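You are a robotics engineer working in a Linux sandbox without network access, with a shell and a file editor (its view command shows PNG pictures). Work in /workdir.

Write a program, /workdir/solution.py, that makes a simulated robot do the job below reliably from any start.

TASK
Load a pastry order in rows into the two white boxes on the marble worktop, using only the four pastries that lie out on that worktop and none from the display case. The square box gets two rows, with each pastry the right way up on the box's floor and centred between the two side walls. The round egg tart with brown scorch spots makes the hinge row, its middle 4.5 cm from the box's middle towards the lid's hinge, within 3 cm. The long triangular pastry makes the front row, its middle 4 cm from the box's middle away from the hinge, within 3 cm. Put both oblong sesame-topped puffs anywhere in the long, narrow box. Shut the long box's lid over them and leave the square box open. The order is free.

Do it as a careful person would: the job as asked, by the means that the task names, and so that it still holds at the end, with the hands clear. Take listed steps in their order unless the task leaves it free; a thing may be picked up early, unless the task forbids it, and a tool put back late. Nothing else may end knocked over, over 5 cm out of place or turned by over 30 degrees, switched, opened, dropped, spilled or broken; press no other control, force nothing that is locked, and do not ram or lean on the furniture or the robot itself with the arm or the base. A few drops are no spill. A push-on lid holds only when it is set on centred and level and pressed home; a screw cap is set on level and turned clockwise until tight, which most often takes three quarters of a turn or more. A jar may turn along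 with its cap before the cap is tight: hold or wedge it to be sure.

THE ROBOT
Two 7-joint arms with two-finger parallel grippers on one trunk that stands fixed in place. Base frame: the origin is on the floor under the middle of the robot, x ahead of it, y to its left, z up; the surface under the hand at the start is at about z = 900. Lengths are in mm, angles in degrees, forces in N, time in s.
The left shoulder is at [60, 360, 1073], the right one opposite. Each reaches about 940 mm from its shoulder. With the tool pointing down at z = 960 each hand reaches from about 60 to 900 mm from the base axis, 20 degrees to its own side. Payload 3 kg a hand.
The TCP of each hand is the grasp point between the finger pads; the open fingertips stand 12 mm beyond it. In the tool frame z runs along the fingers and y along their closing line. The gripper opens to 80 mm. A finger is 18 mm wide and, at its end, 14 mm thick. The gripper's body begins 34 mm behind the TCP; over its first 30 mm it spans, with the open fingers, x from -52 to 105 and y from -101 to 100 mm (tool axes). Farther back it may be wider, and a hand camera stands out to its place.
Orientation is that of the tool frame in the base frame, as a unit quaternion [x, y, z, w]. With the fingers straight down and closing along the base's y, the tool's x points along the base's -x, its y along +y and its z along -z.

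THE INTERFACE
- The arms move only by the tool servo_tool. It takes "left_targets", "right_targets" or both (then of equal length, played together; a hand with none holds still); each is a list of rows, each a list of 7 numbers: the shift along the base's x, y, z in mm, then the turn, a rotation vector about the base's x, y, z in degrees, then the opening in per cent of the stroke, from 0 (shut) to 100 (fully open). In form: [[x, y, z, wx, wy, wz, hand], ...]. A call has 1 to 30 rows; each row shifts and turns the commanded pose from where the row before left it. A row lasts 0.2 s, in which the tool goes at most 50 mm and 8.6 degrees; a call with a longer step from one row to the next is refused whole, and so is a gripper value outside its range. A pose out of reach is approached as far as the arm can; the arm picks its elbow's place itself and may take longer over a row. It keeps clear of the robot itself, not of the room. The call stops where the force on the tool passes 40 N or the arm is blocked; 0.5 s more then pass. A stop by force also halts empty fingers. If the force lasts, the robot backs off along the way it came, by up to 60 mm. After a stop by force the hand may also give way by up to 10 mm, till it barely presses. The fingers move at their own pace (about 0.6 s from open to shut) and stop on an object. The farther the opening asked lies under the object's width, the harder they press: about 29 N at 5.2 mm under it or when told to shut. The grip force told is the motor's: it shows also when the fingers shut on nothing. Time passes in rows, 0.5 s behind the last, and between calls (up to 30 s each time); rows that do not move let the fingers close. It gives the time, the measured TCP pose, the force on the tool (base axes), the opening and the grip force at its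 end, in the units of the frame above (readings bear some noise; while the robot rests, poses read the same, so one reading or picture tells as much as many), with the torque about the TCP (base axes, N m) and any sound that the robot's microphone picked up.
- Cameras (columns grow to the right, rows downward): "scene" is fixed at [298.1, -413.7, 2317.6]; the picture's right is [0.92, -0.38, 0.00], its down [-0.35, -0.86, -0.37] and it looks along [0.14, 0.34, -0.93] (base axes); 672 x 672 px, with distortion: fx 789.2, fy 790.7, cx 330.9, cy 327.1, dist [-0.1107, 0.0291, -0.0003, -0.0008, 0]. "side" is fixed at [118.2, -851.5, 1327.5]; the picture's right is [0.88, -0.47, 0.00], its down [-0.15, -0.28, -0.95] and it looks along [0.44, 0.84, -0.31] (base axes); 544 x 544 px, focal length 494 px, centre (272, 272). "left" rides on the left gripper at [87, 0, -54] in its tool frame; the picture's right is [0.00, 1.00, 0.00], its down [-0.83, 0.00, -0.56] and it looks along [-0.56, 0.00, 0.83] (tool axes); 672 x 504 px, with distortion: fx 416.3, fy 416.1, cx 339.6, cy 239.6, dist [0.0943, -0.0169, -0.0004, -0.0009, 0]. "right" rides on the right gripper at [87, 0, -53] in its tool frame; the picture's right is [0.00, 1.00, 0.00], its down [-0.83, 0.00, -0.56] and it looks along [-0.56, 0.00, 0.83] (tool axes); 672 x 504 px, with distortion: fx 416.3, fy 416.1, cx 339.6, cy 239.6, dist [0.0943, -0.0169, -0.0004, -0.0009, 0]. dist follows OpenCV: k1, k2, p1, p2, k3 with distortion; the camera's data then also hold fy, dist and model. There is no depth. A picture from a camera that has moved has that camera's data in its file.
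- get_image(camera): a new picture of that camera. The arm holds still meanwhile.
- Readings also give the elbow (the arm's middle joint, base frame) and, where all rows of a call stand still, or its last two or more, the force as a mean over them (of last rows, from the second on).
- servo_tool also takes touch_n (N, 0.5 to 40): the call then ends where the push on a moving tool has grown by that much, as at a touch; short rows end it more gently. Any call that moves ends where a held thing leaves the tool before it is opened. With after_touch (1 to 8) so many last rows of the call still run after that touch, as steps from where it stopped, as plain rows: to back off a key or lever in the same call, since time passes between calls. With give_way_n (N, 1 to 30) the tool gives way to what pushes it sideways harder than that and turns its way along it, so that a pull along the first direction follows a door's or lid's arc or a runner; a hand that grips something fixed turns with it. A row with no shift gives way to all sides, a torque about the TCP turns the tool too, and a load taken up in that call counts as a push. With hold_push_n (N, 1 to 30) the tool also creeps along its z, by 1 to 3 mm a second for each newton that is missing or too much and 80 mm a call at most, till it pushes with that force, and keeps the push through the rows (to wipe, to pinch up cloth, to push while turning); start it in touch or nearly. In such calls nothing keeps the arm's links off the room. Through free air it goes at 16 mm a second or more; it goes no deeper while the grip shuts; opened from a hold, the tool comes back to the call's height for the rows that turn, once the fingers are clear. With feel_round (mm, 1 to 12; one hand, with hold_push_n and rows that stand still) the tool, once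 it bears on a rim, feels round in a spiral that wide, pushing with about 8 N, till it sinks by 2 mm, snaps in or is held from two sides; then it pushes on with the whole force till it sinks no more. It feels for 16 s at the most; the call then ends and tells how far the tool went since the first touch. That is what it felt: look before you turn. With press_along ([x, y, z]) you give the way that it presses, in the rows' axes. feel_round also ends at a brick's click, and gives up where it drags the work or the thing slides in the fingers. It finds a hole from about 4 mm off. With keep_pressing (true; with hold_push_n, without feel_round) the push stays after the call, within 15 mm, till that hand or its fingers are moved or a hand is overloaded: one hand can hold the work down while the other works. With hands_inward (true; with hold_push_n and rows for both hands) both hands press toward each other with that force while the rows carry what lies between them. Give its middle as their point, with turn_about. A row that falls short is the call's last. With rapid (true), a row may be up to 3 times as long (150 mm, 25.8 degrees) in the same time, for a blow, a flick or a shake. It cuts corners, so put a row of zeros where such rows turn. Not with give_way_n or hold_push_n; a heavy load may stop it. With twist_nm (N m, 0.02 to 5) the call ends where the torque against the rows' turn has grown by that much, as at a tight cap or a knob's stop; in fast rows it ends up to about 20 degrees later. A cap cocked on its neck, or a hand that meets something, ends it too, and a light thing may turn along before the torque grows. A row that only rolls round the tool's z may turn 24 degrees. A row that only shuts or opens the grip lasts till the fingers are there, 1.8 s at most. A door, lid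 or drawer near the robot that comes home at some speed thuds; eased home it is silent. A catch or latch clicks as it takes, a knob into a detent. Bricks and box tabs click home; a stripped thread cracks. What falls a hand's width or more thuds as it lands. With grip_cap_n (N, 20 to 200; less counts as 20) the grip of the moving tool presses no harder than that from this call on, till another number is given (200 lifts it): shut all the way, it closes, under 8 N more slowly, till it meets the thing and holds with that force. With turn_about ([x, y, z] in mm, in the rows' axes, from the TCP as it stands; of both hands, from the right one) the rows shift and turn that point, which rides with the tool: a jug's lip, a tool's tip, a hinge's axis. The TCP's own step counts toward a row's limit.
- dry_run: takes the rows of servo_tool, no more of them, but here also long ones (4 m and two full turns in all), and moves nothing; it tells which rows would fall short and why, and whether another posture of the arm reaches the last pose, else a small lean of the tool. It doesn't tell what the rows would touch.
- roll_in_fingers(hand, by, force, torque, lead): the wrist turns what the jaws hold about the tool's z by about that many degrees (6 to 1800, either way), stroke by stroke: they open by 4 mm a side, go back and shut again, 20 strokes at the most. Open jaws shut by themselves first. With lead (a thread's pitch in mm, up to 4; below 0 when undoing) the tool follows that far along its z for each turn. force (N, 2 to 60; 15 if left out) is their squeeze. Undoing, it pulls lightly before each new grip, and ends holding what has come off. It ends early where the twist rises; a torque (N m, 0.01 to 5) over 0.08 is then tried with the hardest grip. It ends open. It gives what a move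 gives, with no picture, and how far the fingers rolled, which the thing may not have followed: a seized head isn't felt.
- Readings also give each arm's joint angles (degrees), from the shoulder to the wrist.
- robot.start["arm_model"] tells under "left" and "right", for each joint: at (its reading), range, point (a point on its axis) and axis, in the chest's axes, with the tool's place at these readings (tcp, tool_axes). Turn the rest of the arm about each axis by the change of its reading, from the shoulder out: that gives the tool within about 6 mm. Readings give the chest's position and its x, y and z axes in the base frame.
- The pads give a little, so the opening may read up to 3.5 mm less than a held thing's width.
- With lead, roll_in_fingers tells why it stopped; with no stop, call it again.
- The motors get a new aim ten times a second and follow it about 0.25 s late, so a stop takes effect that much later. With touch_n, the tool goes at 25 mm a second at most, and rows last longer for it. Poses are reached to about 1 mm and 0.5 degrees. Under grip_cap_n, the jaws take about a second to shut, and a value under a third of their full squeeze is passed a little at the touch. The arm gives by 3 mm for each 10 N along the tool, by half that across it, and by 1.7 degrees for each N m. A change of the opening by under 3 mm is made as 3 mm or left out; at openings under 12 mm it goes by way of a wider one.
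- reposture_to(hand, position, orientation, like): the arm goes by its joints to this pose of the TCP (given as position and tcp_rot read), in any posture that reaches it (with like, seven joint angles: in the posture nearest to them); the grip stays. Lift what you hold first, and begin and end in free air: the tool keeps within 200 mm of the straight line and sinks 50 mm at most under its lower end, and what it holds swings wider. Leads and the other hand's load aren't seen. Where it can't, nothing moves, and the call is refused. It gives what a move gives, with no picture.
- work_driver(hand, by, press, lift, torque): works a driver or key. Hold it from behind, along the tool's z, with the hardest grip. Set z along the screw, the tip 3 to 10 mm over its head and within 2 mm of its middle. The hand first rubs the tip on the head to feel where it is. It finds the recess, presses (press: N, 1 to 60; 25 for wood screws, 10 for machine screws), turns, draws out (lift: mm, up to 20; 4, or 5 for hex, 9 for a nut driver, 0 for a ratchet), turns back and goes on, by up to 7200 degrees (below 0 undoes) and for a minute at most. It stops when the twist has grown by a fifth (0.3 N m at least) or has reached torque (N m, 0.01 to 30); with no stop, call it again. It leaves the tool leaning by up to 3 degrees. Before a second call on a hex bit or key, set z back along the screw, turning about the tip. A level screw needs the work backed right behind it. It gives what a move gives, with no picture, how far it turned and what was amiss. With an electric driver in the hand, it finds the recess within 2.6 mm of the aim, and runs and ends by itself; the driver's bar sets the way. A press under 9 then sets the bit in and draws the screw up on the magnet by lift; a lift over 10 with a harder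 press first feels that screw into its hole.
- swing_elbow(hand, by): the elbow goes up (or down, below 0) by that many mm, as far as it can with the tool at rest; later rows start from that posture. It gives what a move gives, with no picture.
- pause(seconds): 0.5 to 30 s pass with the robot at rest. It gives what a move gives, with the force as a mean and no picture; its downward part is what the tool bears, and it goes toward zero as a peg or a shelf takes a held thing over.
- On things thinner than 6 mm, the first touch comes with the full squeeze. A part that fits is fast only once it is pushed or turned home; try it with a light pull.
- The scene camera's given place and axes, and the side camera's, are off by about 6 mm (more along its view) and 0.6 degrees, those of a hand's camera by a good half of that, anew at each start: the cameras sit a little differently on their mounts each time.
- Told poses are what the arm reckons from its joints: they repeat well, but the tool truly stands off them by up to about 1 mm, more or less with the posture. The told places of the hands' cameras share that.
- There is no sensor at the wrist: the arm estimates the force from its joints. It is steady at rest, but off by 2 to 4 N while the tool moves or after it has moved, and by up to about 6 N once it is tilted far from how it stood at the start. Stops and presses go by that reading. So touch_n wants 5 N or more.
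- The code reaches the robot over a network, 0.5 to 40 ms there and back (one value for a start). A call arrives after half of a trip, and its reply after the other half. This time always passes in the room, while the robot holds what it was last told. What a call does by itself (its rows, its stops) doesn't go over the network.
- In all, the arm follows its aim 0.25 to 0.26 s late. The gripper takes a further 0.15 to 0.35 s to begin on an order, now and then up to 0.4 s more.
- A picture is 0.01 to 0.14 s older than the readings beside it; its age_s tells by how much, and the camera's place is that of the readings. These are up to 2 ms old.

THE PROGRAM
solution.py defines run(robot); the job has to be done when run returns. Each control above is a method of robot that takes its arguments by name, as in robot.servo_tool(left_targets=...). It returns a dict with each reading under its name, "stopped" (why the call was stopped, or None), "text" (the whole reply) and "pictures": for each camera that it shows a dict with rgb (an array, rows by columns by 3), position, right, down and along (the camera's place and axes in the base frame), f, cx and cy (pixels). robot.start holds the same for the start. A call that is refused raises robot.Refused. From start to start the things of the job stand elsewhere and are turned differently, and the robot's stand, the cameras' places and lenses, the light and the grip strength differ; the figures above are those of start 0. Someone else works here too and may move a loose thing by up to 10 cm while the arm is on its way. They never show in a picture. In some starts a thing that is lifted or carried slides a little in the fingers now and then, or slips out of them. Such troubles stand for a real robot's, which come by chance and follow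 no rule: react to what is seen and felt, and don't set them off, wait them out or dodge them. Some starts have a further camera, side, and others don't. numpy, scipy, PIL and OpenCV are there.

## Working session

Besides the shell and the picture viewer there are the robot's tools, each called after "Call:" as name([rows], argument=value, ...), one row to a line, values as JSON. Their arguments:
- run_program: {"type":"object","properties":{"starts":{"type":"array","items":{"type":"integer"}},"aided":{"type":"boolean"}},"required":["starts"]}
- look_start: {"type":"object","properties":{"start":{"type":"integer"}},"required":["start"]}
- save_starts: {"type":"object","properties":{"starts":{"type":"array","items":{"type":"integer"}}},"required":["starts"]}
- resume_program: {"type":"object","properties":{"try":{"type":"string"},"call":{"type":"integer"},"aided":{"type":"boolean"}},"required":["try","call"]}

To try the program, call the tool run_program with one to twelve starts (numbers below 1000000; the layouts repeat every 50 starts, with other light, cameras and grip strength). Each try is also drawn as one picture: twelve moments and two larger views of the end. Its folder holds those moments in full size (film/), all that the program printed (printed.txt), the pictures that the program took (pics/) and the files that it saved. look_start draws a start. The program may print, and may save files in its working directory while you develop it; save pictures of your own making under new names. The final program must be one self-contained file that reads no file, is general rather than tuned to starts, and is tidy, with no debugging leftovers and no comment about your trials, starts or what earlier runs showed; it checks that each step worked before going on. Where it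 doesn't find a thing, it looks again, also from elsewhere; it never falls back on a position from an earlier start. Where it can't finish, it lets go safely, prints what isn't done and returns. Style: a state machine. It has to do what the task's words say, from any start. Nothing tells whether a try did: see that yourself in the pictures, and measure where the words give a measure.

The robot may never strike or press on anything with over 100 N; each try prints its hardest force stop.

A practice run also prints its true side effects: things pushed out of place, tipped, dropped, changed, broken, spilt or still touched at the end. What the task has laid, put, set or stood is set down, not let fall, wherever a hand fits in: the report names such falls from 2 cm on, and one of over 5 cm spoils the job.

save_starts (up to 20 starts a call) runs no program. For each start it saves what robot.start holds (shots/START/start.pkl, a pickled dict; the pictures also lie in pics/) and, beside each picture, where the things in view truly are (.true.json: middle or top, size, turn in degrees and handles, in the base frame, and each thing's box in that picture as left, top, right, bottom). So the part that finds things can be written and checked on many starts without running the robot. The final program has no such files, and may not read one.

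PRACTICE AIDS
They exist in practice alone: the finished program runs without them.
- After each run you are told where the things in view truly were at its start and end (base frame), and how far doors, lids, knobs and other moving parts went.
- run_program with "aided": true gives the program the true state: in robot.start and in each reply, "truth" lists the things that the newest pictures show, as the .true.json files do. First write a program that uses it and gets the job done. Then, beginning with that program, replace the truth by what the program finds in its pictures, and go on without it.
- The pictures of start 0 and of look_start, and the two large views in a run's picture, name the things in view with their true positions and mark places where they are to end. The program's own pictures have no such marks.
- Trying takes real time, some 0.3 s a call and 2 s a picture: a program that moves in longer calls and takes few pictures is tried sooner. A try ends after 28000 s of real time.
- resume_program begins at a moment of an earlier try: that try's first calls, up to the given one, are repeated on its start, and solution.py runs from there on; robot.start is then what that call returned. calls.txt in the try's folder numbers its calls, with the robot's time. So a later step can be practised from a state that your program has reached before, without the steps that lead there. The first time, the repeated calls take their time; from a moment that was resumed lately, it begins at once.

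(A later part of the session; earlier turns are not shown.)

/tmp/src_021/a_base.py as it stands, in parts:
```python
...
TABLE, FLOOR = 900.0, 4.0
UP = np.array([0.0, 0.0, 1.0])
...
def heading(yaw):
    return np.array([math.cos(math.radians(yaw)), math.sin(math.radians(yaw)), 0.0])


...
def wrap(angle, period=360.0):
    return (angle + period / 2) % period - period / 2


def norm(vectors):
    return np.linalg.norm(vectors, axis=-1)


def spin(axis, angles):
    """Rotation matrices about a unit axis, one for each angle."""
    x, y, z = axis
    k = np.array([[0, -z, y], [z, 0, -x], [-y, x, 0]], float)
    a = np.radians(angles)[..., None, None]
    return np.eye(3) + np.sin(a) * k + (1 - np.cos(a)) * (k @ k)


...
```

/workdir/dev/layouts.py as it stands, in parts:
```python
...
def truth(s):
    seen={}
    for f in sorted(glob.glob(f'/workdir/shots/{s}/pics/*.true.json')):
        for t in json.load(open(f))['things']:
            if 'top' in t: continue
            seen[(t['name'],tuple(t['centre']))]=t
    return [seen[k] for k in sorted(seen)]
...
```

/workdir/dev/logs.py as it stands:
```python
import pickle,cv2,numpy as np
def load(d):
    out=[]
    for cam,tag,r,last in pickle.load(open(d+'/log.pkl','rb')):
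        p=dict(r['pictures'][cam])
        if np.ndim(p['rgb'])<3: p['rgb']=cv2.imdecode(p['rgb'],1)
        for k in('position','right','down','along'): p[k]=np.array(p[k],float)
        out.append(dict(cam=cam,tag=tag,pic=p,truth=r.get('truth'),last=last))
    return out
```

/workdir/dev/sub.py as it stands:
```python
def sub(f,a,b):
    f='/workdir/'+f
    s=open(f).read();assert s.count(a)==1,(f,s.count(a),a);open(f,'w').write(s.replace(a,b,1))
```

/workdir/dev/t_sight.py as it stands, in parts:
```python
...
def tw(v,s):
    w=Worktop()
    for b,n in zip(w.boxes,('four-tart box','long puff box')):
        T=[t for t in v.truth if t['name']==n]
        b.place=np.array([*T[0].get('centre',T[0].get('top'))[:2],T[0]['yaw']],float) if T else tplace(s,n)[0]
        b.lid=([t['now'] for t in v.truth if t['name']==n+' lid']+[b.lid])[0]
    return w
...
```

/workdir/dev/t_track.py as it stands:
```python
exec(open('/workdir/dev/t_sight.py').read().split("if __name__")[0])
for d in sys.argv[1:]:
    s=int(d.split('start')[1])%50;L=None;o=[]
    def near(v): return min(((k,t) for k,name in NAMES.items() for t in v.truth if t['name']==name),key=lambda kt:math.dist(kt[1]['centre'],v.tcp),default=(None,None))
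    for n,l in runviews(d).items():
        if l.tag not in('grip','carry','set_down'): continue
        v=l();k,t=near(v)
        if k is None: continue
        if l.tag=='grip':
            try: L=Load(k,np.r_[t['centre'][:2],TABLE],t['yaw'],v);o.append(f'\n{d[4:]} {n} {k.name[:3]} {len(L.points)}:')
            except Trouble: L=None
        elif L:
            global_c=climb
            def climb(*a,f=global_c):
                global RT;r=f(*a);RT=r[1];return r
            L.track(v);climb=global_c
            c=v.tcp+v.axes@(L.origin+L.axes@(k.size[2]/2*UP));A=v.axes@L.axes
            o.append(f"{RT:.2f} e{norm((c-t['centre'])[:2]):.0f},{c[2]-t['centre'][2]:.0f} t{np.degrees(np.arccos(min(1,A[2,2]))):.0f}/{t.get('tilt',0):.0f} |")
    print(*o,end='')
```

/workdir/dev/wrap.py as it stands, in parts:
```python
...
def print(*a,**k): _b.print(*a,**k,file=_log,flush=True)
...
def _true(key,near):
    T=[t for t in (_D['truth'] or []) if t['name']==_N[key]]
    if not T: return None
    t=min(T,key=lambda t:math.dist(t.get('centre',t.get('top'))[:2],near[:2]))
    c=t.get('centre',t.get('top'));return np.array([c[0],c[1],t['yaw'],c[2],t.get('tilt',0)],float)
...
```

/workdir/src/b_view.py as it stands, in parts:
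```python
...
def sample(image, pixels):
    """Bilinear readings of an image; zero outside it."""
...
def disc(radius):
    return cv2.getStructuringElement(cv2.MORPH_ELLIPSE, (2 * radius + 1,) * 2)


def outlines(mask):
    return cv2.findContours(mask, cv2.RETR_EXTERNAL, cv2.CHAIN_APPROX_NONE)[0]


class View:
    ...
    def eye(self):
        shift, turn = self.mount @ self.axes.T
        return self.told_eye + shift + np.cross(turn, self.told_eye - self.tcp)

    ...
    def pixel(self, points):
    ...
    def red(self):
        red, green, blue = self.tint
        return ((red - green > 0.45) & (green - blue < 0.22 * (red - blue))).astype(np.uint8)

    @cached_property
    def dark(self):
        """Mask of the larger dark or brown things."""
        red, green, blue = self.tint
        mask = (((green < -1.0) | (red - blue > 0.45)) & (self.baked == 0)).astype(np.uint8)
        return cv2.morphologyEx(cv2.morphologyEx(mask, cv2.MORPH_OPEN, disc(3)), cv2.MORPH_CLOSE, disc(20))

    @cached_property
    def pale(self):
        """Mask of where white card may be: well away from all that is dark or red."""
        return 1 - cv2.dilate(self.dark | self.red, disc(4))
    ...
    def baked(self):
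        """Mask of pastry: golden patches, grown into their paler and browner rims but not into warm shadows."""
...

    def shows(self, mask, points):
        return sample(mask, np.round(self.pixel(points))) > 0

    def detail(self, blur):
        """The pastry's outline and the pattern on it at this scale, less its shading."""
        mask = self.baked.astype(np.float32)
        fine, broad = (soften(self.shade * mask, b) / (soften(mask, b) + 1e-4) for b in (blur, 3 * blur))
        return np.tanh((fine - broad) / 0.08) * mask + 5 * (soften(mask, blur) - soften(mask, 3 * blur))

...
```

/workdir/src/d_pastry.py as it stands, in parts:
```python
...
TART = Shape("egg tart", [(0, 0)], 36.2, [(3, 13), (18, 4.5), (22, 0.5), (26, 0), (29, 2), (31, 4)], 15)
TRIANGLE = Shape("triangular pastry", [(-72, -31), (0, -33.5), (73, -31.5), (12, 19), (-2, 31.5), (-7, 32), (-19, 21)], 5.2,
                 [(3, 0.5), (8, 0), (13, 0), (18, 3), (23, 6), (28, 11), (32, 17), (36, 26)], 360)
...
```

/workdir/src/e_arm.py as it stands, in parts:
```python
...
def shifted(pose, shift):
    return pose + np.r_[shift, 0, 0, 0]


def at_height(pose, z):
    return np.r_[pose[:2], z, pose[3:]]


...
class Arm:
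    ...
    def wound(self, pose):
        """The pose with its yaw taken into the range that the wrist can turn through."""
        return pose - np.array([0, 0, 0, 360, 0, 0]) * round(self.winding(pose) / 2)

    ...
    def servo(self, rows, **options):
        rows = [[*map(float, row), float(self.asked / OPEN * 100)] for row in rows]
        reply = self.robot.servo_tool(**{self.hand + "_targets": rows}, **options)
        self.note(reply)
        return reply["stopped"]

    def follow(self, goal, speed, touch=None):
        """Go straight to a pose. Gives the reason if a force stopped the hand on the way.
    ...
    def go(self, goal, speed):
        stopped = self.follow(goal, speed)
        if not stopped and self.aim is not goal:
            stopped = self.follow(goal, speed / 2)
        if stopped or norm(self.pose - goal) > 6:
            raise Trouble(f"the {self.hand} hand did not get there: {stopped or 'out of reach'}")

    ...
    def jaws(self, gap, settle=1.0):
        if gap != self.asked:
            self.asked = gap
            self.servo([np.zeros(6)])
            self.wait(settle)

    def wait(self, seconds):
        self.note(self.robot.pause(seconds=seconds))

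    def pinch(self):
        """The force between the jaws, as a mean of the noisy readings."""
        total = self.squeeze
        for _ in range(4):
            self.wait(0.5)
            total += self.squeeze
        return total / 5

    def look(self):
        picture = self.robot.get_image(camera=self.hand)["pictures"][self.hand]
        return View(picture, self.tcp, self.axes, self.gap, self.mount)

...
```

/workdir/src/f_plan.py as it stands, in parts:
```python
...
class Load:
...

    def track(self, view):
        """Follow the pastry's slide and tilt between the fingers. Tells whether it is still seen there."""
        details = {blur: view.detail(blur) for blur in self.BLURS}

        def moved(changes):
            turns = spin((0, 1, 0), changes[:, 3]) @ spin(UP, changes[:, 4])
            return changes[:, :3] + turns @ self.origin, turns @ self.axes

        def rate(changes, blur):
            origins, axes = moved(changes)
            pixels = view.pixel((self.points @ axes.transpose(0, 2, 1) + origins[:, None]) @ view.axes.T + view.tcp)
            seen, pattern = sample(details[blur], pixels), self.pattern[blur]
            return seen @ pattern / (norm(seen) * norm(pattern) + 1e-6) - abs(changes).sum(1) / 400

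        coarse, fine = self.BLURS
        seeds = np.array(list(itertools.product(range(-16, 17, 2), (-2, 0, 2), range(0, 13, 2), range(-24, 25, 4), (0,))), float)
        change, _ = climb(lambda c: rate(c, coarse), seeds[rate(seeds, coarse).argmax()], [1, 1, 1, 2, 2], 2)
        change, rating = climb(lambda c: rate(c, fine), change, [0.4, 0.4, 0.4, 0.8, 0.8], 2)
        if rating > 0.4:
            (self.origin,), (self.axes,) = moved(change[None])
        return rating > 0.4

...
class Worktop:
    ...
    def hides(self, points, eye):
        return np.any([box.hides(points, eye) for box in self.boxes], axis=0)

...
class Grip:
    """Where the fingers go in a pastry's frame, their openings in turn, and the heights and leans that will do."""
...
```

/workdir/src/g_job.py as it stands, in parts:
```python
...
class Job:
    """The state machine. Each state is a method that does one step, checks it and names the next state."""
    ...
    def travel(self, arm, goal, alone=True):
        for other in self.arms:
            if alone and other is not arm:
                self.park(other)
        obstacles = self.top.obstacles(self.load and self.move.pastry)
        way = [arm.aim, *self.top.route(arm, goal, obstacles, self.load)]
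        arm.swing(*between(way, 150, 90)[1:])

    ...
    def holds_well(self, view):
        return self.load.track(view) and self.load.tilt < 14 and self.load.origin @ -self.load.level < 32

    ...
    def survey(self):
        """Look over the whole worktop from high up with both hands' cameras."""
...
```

View /tmp/m.png

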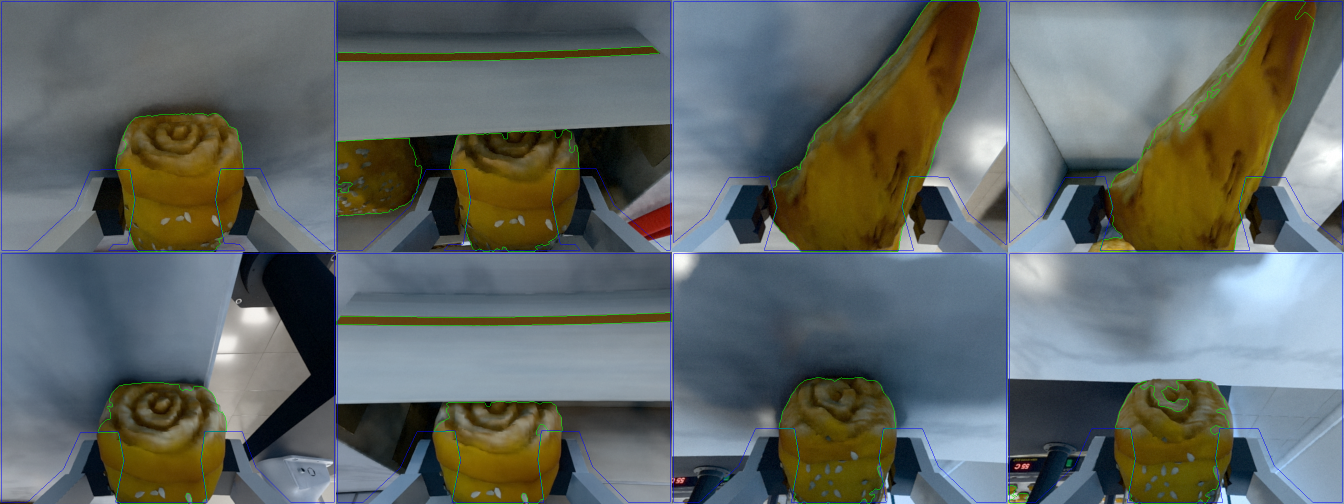

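```bash
cd /workdir && export OMP_NUM_THREADS=1 OPENBLAS_NUM_THREADS=1 && python - <<'E'
import sys;sys.path.insert(0,'/workdir/dev')
from sub import sub
f='src/b_view.py'
s=open(f).read();a=s.index('        red, green, blue = self.tint\n        warm = ');b=s.index('    def shows(')
s=s[:a]+'''        red, green, blue = self.tint
        warmth, rim = red - blue, int(np.clip(7000 / max(self.eye[2] - TABLE, 1), 12, 70))
        plain = np.float32(warmth < 0.75)
        glow = cv2.blur(warmth * plain, (2 * rim,) * 2) / (cv2.blur(plain, (2 * rim,) * 2) + 0.02)
        warm = (warmth > 0.35 + np.clip(np.minimum(2 * glow - 0.1, 0.1 - 0.8 * red), 0, 0.45)) & (self.red == 0) & self.free
        mask = (green - blue > 0.7) & (green > -1.0) & warm
        mask = cv2.morphologyEx(cv2.morphologyEx(mask, cv2.MORPH_CLOSE, disc(3)), cv2.MORPH_OPEN, disc(3))
        for _ in range(rim):
            mask |= cv2.dilate(mask, disc(1)) & warm
        mask = cv2.morphologyEx(mask, cv2.MORPH_CLOSE, disc(2))
        return cv2.drawContours(mask, outlines(mask), -1, 1, -1)

'''+s[b:];open(f,'w').write(s)
sub(f,'mask = self.baked.astype(np.float32)','mask = np.float32(cv2.morphologyEx(self.baked, cv2.MORPH_CLOSE, disc(14)))')
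f='src/f_plan.py'
s=open(f).read();a=s.index('    def track(');b=s.index('        coarse, fine = self.BLURS')
s=s[:a]+'''    def track(self, view, top):
        """Follow the pastry's slide and tilt between the fingers. Tells whether it is still seen there."""
        details = {blur: view.detail(blur) for blur in self.BLURS}
        shown = ~top.hides((self.points @ self.axes.T + self.origin) @ view.axes.T + view.tcp - 4 * UP, view.eye)

        def moved(changes):
            turns = spin((0, 1, 0), changes[:, 3]) @ spin(UP, changes[:, 4])
            return changes[:, :3] + turns @ self.origin, turns @ self.axes

        def rate(changes, blur):
            origins, axes = moved(changes)
            pixels = view.pixel((self.points[shown] @ axes.transpose(0, 2, 1) + origins[:, None]) @ view.axes.T + view.tcp)
            seen, pattern = sample(details[blur], pixels), self.pattern[blur][shown]
            return seen @ pattern / (norm(seen) * norm(pattern) + 1e-6) - abs(changes).sum(1) / 400

'''+s[b:];open(f,'w').write(s)
sub('src/g_job.py','self.load.track(view)','self.load.track(view, self.top)')
sub('dev/t_track.py','L.track(v)','L.track(v,tw(v,s))')
E
RUNS="022_start34 022_start0 022_start32 020_start15 020_start11"
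python dev/t_sight.py $RUNS > /tmp/s0.txt 2>&1 & python dev/t_track.py 022_start32 020_start11 022_start0 > /tmp/s1.txt 2>&1; wait; cat /tmp/s0.txt; grep -v egg /tmp/s1.txt
```

```text
('egg', False) 24 rating [0.42 0.68 0.93 1.01] err [0.6  2.89 7.54] [('32', 416, 0.42), ('32', 500, 0.66), ('t0', 220, 0.77)]
('egg', True) 25 rating [0.59 0.67 0.83 0.91] err [1.49 1.9  2.31] [('34', 463, 0.59), ('34', 535, 0.67), ('34', 607, 0.67)]
('ses', False) 70 rating [0.34 0.56 0.89 0.97] err [1.53 3.67 5.28] [('t0', 99, 0.34), ('34', 100, 0.5), ('32', 76, 0.51)]
('ses', True) 28 rating [0.7  0.75 0.83 0.85] err [1.26 1.97 2.69] [('15', 526, 0.7), ('32', 268, 0.74), ('11', 187, 0.76)]
('tri', False) 32 rating [0.51 0.56 0.73 0.84] err [ 0.72  3.06 21.73] [('34', 77, 0.51), ('32', 66, 0.55), ('t0', 230, 0.57)]
('tri', True) 39 rating [0.45 0.51 0.71 0.8 ] err [0.95 1.89 2.28] [('11', 313, 0.45), ('t0', 478, 0.47), ('t0', 476, 0.51)]

start32 151 ses 727: 0.98 e0,-0 t0/0 | 0.94 e0,0 t0/0 | 0.76 e0,-1 t0/0 | 0.81 e1,0 t0/0 | 
start32 226 ses 829: 0.94 e0,-0 t0/0 | 0.92 e1,0 t0/0 | 0.78 e3,1 t0/3 | 0.83 e2,0 t3/3 | 
start32 366 tri 1775: 0.94 e1,-1 t0/0 | 0.92 e1,-1 t0/0 | 0.80 e0,-1 t0/0 | 
start32 445 tri 1756: 0.94 e1,0 t0/0 | 0.89 e1,-1 t0/1 | 0.86 e1,-1 t1/1 | 0.88 e0,-0 t1/2 | 
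start11 116 ses 683: 0.84 e0,-0 t0/0 | 0.81 e1,0 t1/0 | 0.66 e1,-1 t0/0 | 
start11 164 ses 705: 0.92 e0,-1 t0/0 | 0.85 e1,-0 t0/0 | 0.83 e0,-0 t0/0 | 
start11 250 tri 1544: 0.96 e0,0 t0/0 | 0.17 e1,70 t0/0 | 
start11 285 tri 1751: 0.95 e0,-0 t0/0 | 0.80 e1,-1 t0/0 | 0.71 e1,-1 t0/0 | 
start0 124 ses 699: 0.94 e1,-0 t0/0 | 0.80 e1,-0 t1/0 | 0.77 e1,1 t1/0 | 0.78 e2,0 t0/0 | 
start0 185 tri 1535: 0.96 e0,-0 t0/0 | 0.92 e0,0 t0/0 | 0.87 e1,-1 t1/0 | 
start0 264 ses 725: 0.98 e0,-1 t0/0 | 0.94 e0,0 t1/1 | 0.93 e1,-0 t0/1 | 0.93 e1,-0 t0/1 | 
start0 326 ses 658: 0.96 e0,-0 t0/0 | 0.91 e1,0 t1/0 | 0.88 e1,-1 t0/0 | 0.92 e0,-1 t0/0 | 
start0 437 tri 1557: 0.96 e1,0 t0/0 | 0.92 e1,1 t0/0 | 0.93 e0,-0 t0/0 | 0.93 e1,-0 t0/0 | 
```

```bash
cd /workdir && cat > dev/g5.py <<'E'
QUICK=True
def _run(robot):
    job=Job(robot);job.survey();top=job.top
    global print
    loud=print;print=lambda *a,**k:None
    def T(arm,p):
        arm.look();return _true(p.shape,p.place)
    try:
      for p in top.pastries[2:][::-1]:
        arm=job.arms[0];first=True;home=p.place.copy()
        if p.shape is TART: p.place[2]=top.pastries[-1].place[2]
        for mode,gap,pitch,par in MODES[p.shape]:
            for k in range(1+first):
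                if k or not first:
                    t=T(arm,p);p.place=np.r_[t[:2],p.place[2]+wrap(t[2]-p.place[2],360)*(p.shape is not TART)]
                side=1 if (home-p.place)[:2]@heading(p.place[2])[:2]>10 else -1
                if mode=='top': g=Grip(0,-8*(p.shape is TRIANGLE),90,0,0,0,0,(56,))
                if mode=='cage': g=Grip(0,par,90,0,0,0,0,(17,))
                if mode=='corner': g=Grip(side*par,-26+(56-par)*0.36,-side*20,0,0,0,0,(15,))
                pose=arm.wound(g.pose(p.place,900+g.heights[0],0,(pitch,0)))
                if first and k==0: job.travel(arm,at_height(pose,1000))
            first=False
            if t[4]>20: loud('tipped');break
            arm.asked=gap;arm.follow(at_height(pose,962),100);arm.follow(pose,40);arm.wait(0.6);o=[]
            if mode=='top':
                f0=arm.support
                for _ in range(22):
                    arm.servo([[0,0,-1,0,0,0]]);arm.aim=shifted(arm.aim,-UP)
                    if arm.support-f0>0.7: o.append(f'{arm.aim[2]-900:.0f}:{arm.support-f0:.1f}')
                    if arm.support-f0>par: break
            if mode=='corner':
                for q in range(44,13,-3):
                    arm.jaws(q,1.5)
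                    if arm.squeeze>0.3:
                        s=arm.pinch();o.append(f'{q}:{s:.1f}')
                        if s>0.9: break
            t0=T(arm,p);r=arm.follow(shifted(arm.aim,50*side*heading(p.place[2])),25);t=T(arm,p)
            o.append(f'| F {arm.support:.1f} sq {arm.squeeze} {(r or "")[:50]}')
            if mode=='corner': arm.jaws(50)
            arm.follow(at_height(arm.aim,962),60);t=T(arm,p);d=np.r_[(t-t0)[:2],0]@spin(UP,p.place[2])
            loud(p.shape.name[:3],mode,gap,pitch,par,side,':',*o,f"moved {d[0]*side:.0f},{d[1]:.0f} turn {wrap(t[2]-t0[2]):.0f} tilt {t[4]:.0f}")
        arm.go(at_height(arm.aim,1000),90)
    finally: print=loud
MODES={TRIANGLE:[('cage',80,0,14),('cage',80,0,14),('top',14,0,2.5),('top',14,0,2.5),('top',24,0,2.5),('top',24,-20,2.5),('top',40,0,2.5),('top',40,-20,2.5),('corner',50,0,56),('corner',50,0,56),('corner',50,0,62),('corner',50,0,50)],
TART:[('top',30,0,2.5),('top',30,0,2.5),('top',56,0,2.5),('top',56,-20,2.5)]}
E
dev/mk "$(cat dev/g5.py)"; python - <<'E'
exec(open('/workdir/dev/env.py').read())
for s in (11,22,7,3): print(s,[(t['name'][:6],t['centre'][:2],t['yaw']) for t in truth(s) if t['name'] in('four-tart box','curry puff','portuguese egg tart')])
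E
```

```text
built
11 [('curry ', [465.0, 323.0], -97.0), ('four-t', [568.0, 18.0], -97.0), ('portug', [657.0, 243.0], 12.0)]
22 [('curry ', [417.0, 488.0], -86.0), ('four-t', [560.0, 87.0], 13.0), ('portug', [618.0, 450.0], 24.0)]
7 [('curry ', [483.0, 436.0], -92.0), ('four-t', [666.0, 105.0], -113.0), ('portug', [676.0, 324.0], 170.0)]
3 [('curry ', [538.0, 551.0], -89.0), ('four-t', [691.0, 407.0], -90.0), ('portug', [711.0, 570.0], -173.0)]
```

Call:
run_program(starts=[11,7], aided=true)

```text
start 11: the program ran to its end; ended at 359 s after 376 calls; force stops 0; side effects: curry puff broken; picture: runs/023_start11/film.png
truly, at the start (base frame, mm): portuguese egg tart middle [657.0, 243.0, 915.0], turned 12.0 degrees; four-tart box top [568.0, 18.0, 901.0], turned -97.0 degrees; curry puff middle [465.0, 323.0, 918.0], turned -97.0 degrees; sesame pork puff middle [410.0, -244.0, 919.0], turned 119.0 degrees; long puff box top [559.0, -384.0, 901.0], turned -97.0 degrees; sesame pork puff middle [352.0, -399.0, 919.0], turned 176.0 degrees; long puff box lid middle [616.0, -391.0, 1008.0], turned to 98.0 degrees (shut 0.0, open 115.0); four-tart box lid middle [698.0, 2.0, 1038.0], turned to 115.0 degrees (shut 0.0, open 115.0); four-tart box middle [568.0, 18.0, 925.0], turned -97.0 degrees; long puff box middle [559.0, -384.0, 926.0], turned -97.0 degrees; tongs middle [487.0, -603.0, 915.0], turned -7.0 degrees
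truly, at the end (base frame, mm): portuguese egg tart middle [662.0, 288.0, 915.0], turned 10.0 degrees; four-tart box top [568.0, 18.0, 901.0], turned -97.0 degrees; curry puff middle [447.0, 328.0, 918.0], turned -90.0 degrees; sesame pork puff middle [410.0, -244.0, 919.0], turned 119.0 degrees; long puff box top [559.0, -384.0, 901.0], turned -97.0 degrees; sesame pork puff middle [352.0, -399.0, 919.0], turned 176.0 degrees; long puff box lid middle [616.0, -391.0, 1008.0], turned to 98.0 degrees (shut 0.0, open 115.0); four-tart box lid middle [698.0, 2.0, 1038.0], turned to 115.0 degrees (shut 0.0, open 115.0); four-tart box middle [568.0, 18.0, 925.0], turned -97.0 degrees; tea bag sachet middle [735.0, 614.0, 910.0], turned -97.0 degrees; tea bag sachet middle [809.0, 605.0, 910.0], turned -95.0 degrees; tea bag sachet middle [744.0, 694.0, 910.0], turned -98.0 degrees; wooden tea box middle [781.0, 689.0, 930.0], turned -97.0 degrees; tea bag sachet middle [819.0, 685.0, 910.0], turned -96.0 degrees
truly, parts that move: long puff box lid turns from 0 (shut) to 115 (open) degrees: 98 at the start, 98 to 98 on the way, 98 at the end; four-tart box lid turns from 0 (shut) to 115 (open) degrees: 115 at the start, 115 to 115 on the way, 115 at the end

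start 7: the program ran to its end; ended at 367 s after 392 calls; force stops 0; side effects: curry puff broken; picture: runs/023_start7/film.png
truly, at the start (base frame, mm): portuguese egg tart middle [676.0, 324.0, 915.0], turned 170.0 degrees; four-tart box top [666.0, 105.0, 901.0], turned -113.0 degrees; curry puff middle [483.0, 436.0, 918.0], turned -92.0 degrees; sesame pork puff middle [462.0, -9.0, 919.0], turned -158.0 degrees; long puff box top [671.0, -258.0, 901.0], turned -92.0 degrees; sesame pork puff middle [546.0, -386.0, 919.0], turned 85.0 degrees; long puff box lid middle [729.0, -260.0, 1008.0], turned to 98.0 degrees (shut 0.0, open 115.0); four-tart box middle [666.0, 105.0, 925.0], turned -113.0 degrees; four-tart box lid middle [786.0, 55.0, 1038.0], turned to 115.0 degrees (shut 0.0, open 115.0); long puff box middle [671.0, -258.0, 926.0], turned -92.0 degrees; tongs middle [619.0, -482.0, 915.0], turned -2.0 degrees
truly, at the end (base frame, mm): portuguese egg tart middle [680.0, 343.0, 915.0], turned 173.0 degrees; four-tart box top [666.0, 105.0, 901.0], turned -113.0 degrees; curry puff middle [458.0, 437.0, 918.0], turned -98.0 degrees; sesame pork puff middle [462.0, -9.0, 919.0], turned -158.0 degrees; long puff box top [671.0, -258.0, 901.0], turned -92.0 degrees; sesame pork puff middle [546.0, -386.0, 919.0], turned 85.0 degrees; long puff box lid middle [729.0, -260.0, 1008.0], turned to 98.0 degrees (shut 0.0, open 115.0); four-tart box middle [666.0, 105.0, 925.0], turned -113.0 degrees; four-tart box lid middle [786.0, 55.0, 1038.0], turned to 115.0 degrees (shut 0.0, open 115.0); deep steel pan middle [616.0, 304.0, 713.0], turned -92.0 degrees; tea bag sachet middle [701.0, 641.0, 910.0], turned -92.0 degrees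; tea bag sachet middle [776.0, 638.0, 910.0], turned -90.0 degrees; wooden tea box middle [741.0, 720.0, 930.0], turned -92.0 degrees
truly, parts that move: long puff box lid turns from 0 (shut) to 115 (open) degrees: 98 at the start, 98 to 98 on the way, 98 at the end; four-tart box lid turns from 0 (shut) to 115 (open) degrees: 115 at the start, 115 to 115 on the way, 115 at the end
```

```bash
cd /workdir && grep -h "^egg\|^tri" runs/023_*/out.txt | cut -c1-190
```

```text
tri cage 80 0 14 -1 : | F -0.9 sq 0.0  moved 29,-17 turn 4 tilt 0
tri cage 80 0 14 1 : | F 0.2 sq 0.1  moved 35,-16 turn -4 tilt 0
tri top 14 0 2.5 -1 : 51:0.8 46:1.2 45:3.2 | F 3.2 sq 0.5  moved 47,1 turn 0 tilt 0
tri top 14 0 2.5 1 : 44:3.3 | F 1.5 sq 0.1  moved 46,1 turn -1 tilt 0
tri top 24 0 2.5 -1 : 50:1.0 46:0.7 45:1.1 44:3.7 | F 4.2 sq 0.1  moved 45,2 turn 0 tilt 0
tri top 24 -20 2.5 1 : 52:1.1 49:2.0 48:2.6 | F 2.1 sq 0.2  moved 30,3 turn 1 tilt 0
tri top 40 0 2.5 -1 : 45:1.8 44:1.4 43:2.8 | F 6.1 sq 0.7  moved 44,0 turn 0 tilt 0
tri top 40 -20 2.5 1 : 49:0.8 48:1.7 47:3.0 | F 3.1 sq 0.5  moved 32,3 turn 1 tilt 0
tri corner 50 0 56 1 : 29:1.2 | F -0.8 sq 0.1  moved 5,1 turn 2 tilt 0
tri corner 50 0 56 1 : 29:1.0 | F 1.7 sq 0.1  moved 2,1 turn 1 tilt 0
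tri corner 50 0 62 1 : 23:1.1 | F 1.6 sq 0.1  moved 1,1 turn 1 tilt 0
tri corner 50 0 50 1 : 32:2.1 | F 1.1 sq 0.0  moved 6,0 turn 1 tilt 0
egg top 30 0 2.5 -1 : 55:1.8 54:1.9 53:2.4 52:2.4 51:2.5 50:2.5 49:1.9 48:1.8 47:1.9 46:2.0 45:1.7 44:2.4 43:3.1 | F 1.1 sq 0.1  moved 11,-0 turn -1 tilt 0
egg top 30 0 2.5 1 : 52:1.7 51:1.8 50:1.7 49:1.8 48:1.3 47:1.8 46:1.8 45:1.7 42:1.3 41:2.1 40:2.6 | F 2.3 sq 0.6  moved 38,1 turn 0 tilt 0
egg top 56 0 2.5 -1 : 44:1.0 43:1.0 42:2.6 | F 0.5 sq 0.1  moved 24,1 turn -1 tilt 0
egg top 56 -20 2.5 -1 : 53:1.0 52:1.5 45:0.8 44:1.4 43:2.5 42:2.4 41:4.4 | F 5.5 sq 0.2  moved 48,0 turn 0 tilt 0
tri cage 80 0 14 -1 : | F -2.3 sq 0.1  moved 29,-17 turn 3 tilt 0
tri cage 80 0 14 1 : | F -1.2 sq 0.1  moved 35,-16 turn -4 tilt 0
tri top 14 0 2.5 -1 : 48:0.7 46:1.0 45:2.2 44:1.1 43:3.1 | F 3.0 sq 0.4  moved 48,0 turn 0 tilt 0
tri top 14 0 2.5 1 : 46:1.5 45:1.6 44:3.3 | F 0.6 sq 0.1  moved 41,-0 turn -2 tilt 0
tri top 24 0 2.5 -1 : 54:0.8 50:0.9 47:1.6 46:1.2 45:2.0 44:2.4 43:4.2 | F 3.2 sq 0.8  moved 44,-0 turn -1 tilt 0
tri top 24 -20 2.5 1 : 49:0.8 48:1.4 47:0.8 45:1.8 44:2.6 | F 2.8 sq 0.3  moved 43,-1 turn 0 tilt 0
tri top 40 0 2.5 -1 : 46:3.0 | F 0.5 sq 0.3  moved 31,0 turn 1 tilt 0
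tri top 40 -20 2.5 1 : 55:0.8 53:0.9 52:1.4 51:1.3 48:1.4 47:2.3 46:3.2 | F 0.2 sq 0.3  moved 42,1 turn 0 tilt 0
tri corner 50 0 56 -1 : 32:0.4 29:1.4 | F -2.2 sq 0.0  moved 3,1 turn -2 tilt 0
tri corner 50 0 56 -1 : 29:1.1 | F -0.2 sq 0.1  moved 2,1 turn -1 tilt 0
tri corner 50 0 62 -1 : 23:1.6 | F -0.6 sq 0.1  moved 3,1 turn -1 tilt 0
tri corner 50 0 50 -1 : 35:0.3 32:5.8 | F -2.0 sq 0.1  moved 3,2 turn -2 tilt 0
egg top 30 0 2.5 -1 : 42:2.2 41:1.8 40:3.2 | F 1.5 sq 0.0  moved 40,0 turn 1 tilt 0
egg top 30 0 2.5 1 : 42:1.3 40:1.2 39:2.2 38:6.2 | F 2.8 sq 0.1  moved 49,1 turn 0 tilt 0
egg top 56 0 2.5 -1 : 48:1.2 40:3.7 | F 1.6 sq 0.1  moved 47,-2 turn 0 tilt 0
egg top 56 -20 2.5 1 : 55:0.8 53:1.1 52:0.7 51:2.0 50:1.1 49:0.9 48:0.7 47:1.0 46:0.7 45:1.8 44:2.6 | F 0.0 sq 0.1  moved 19,2 turn 2 tilt 0
```

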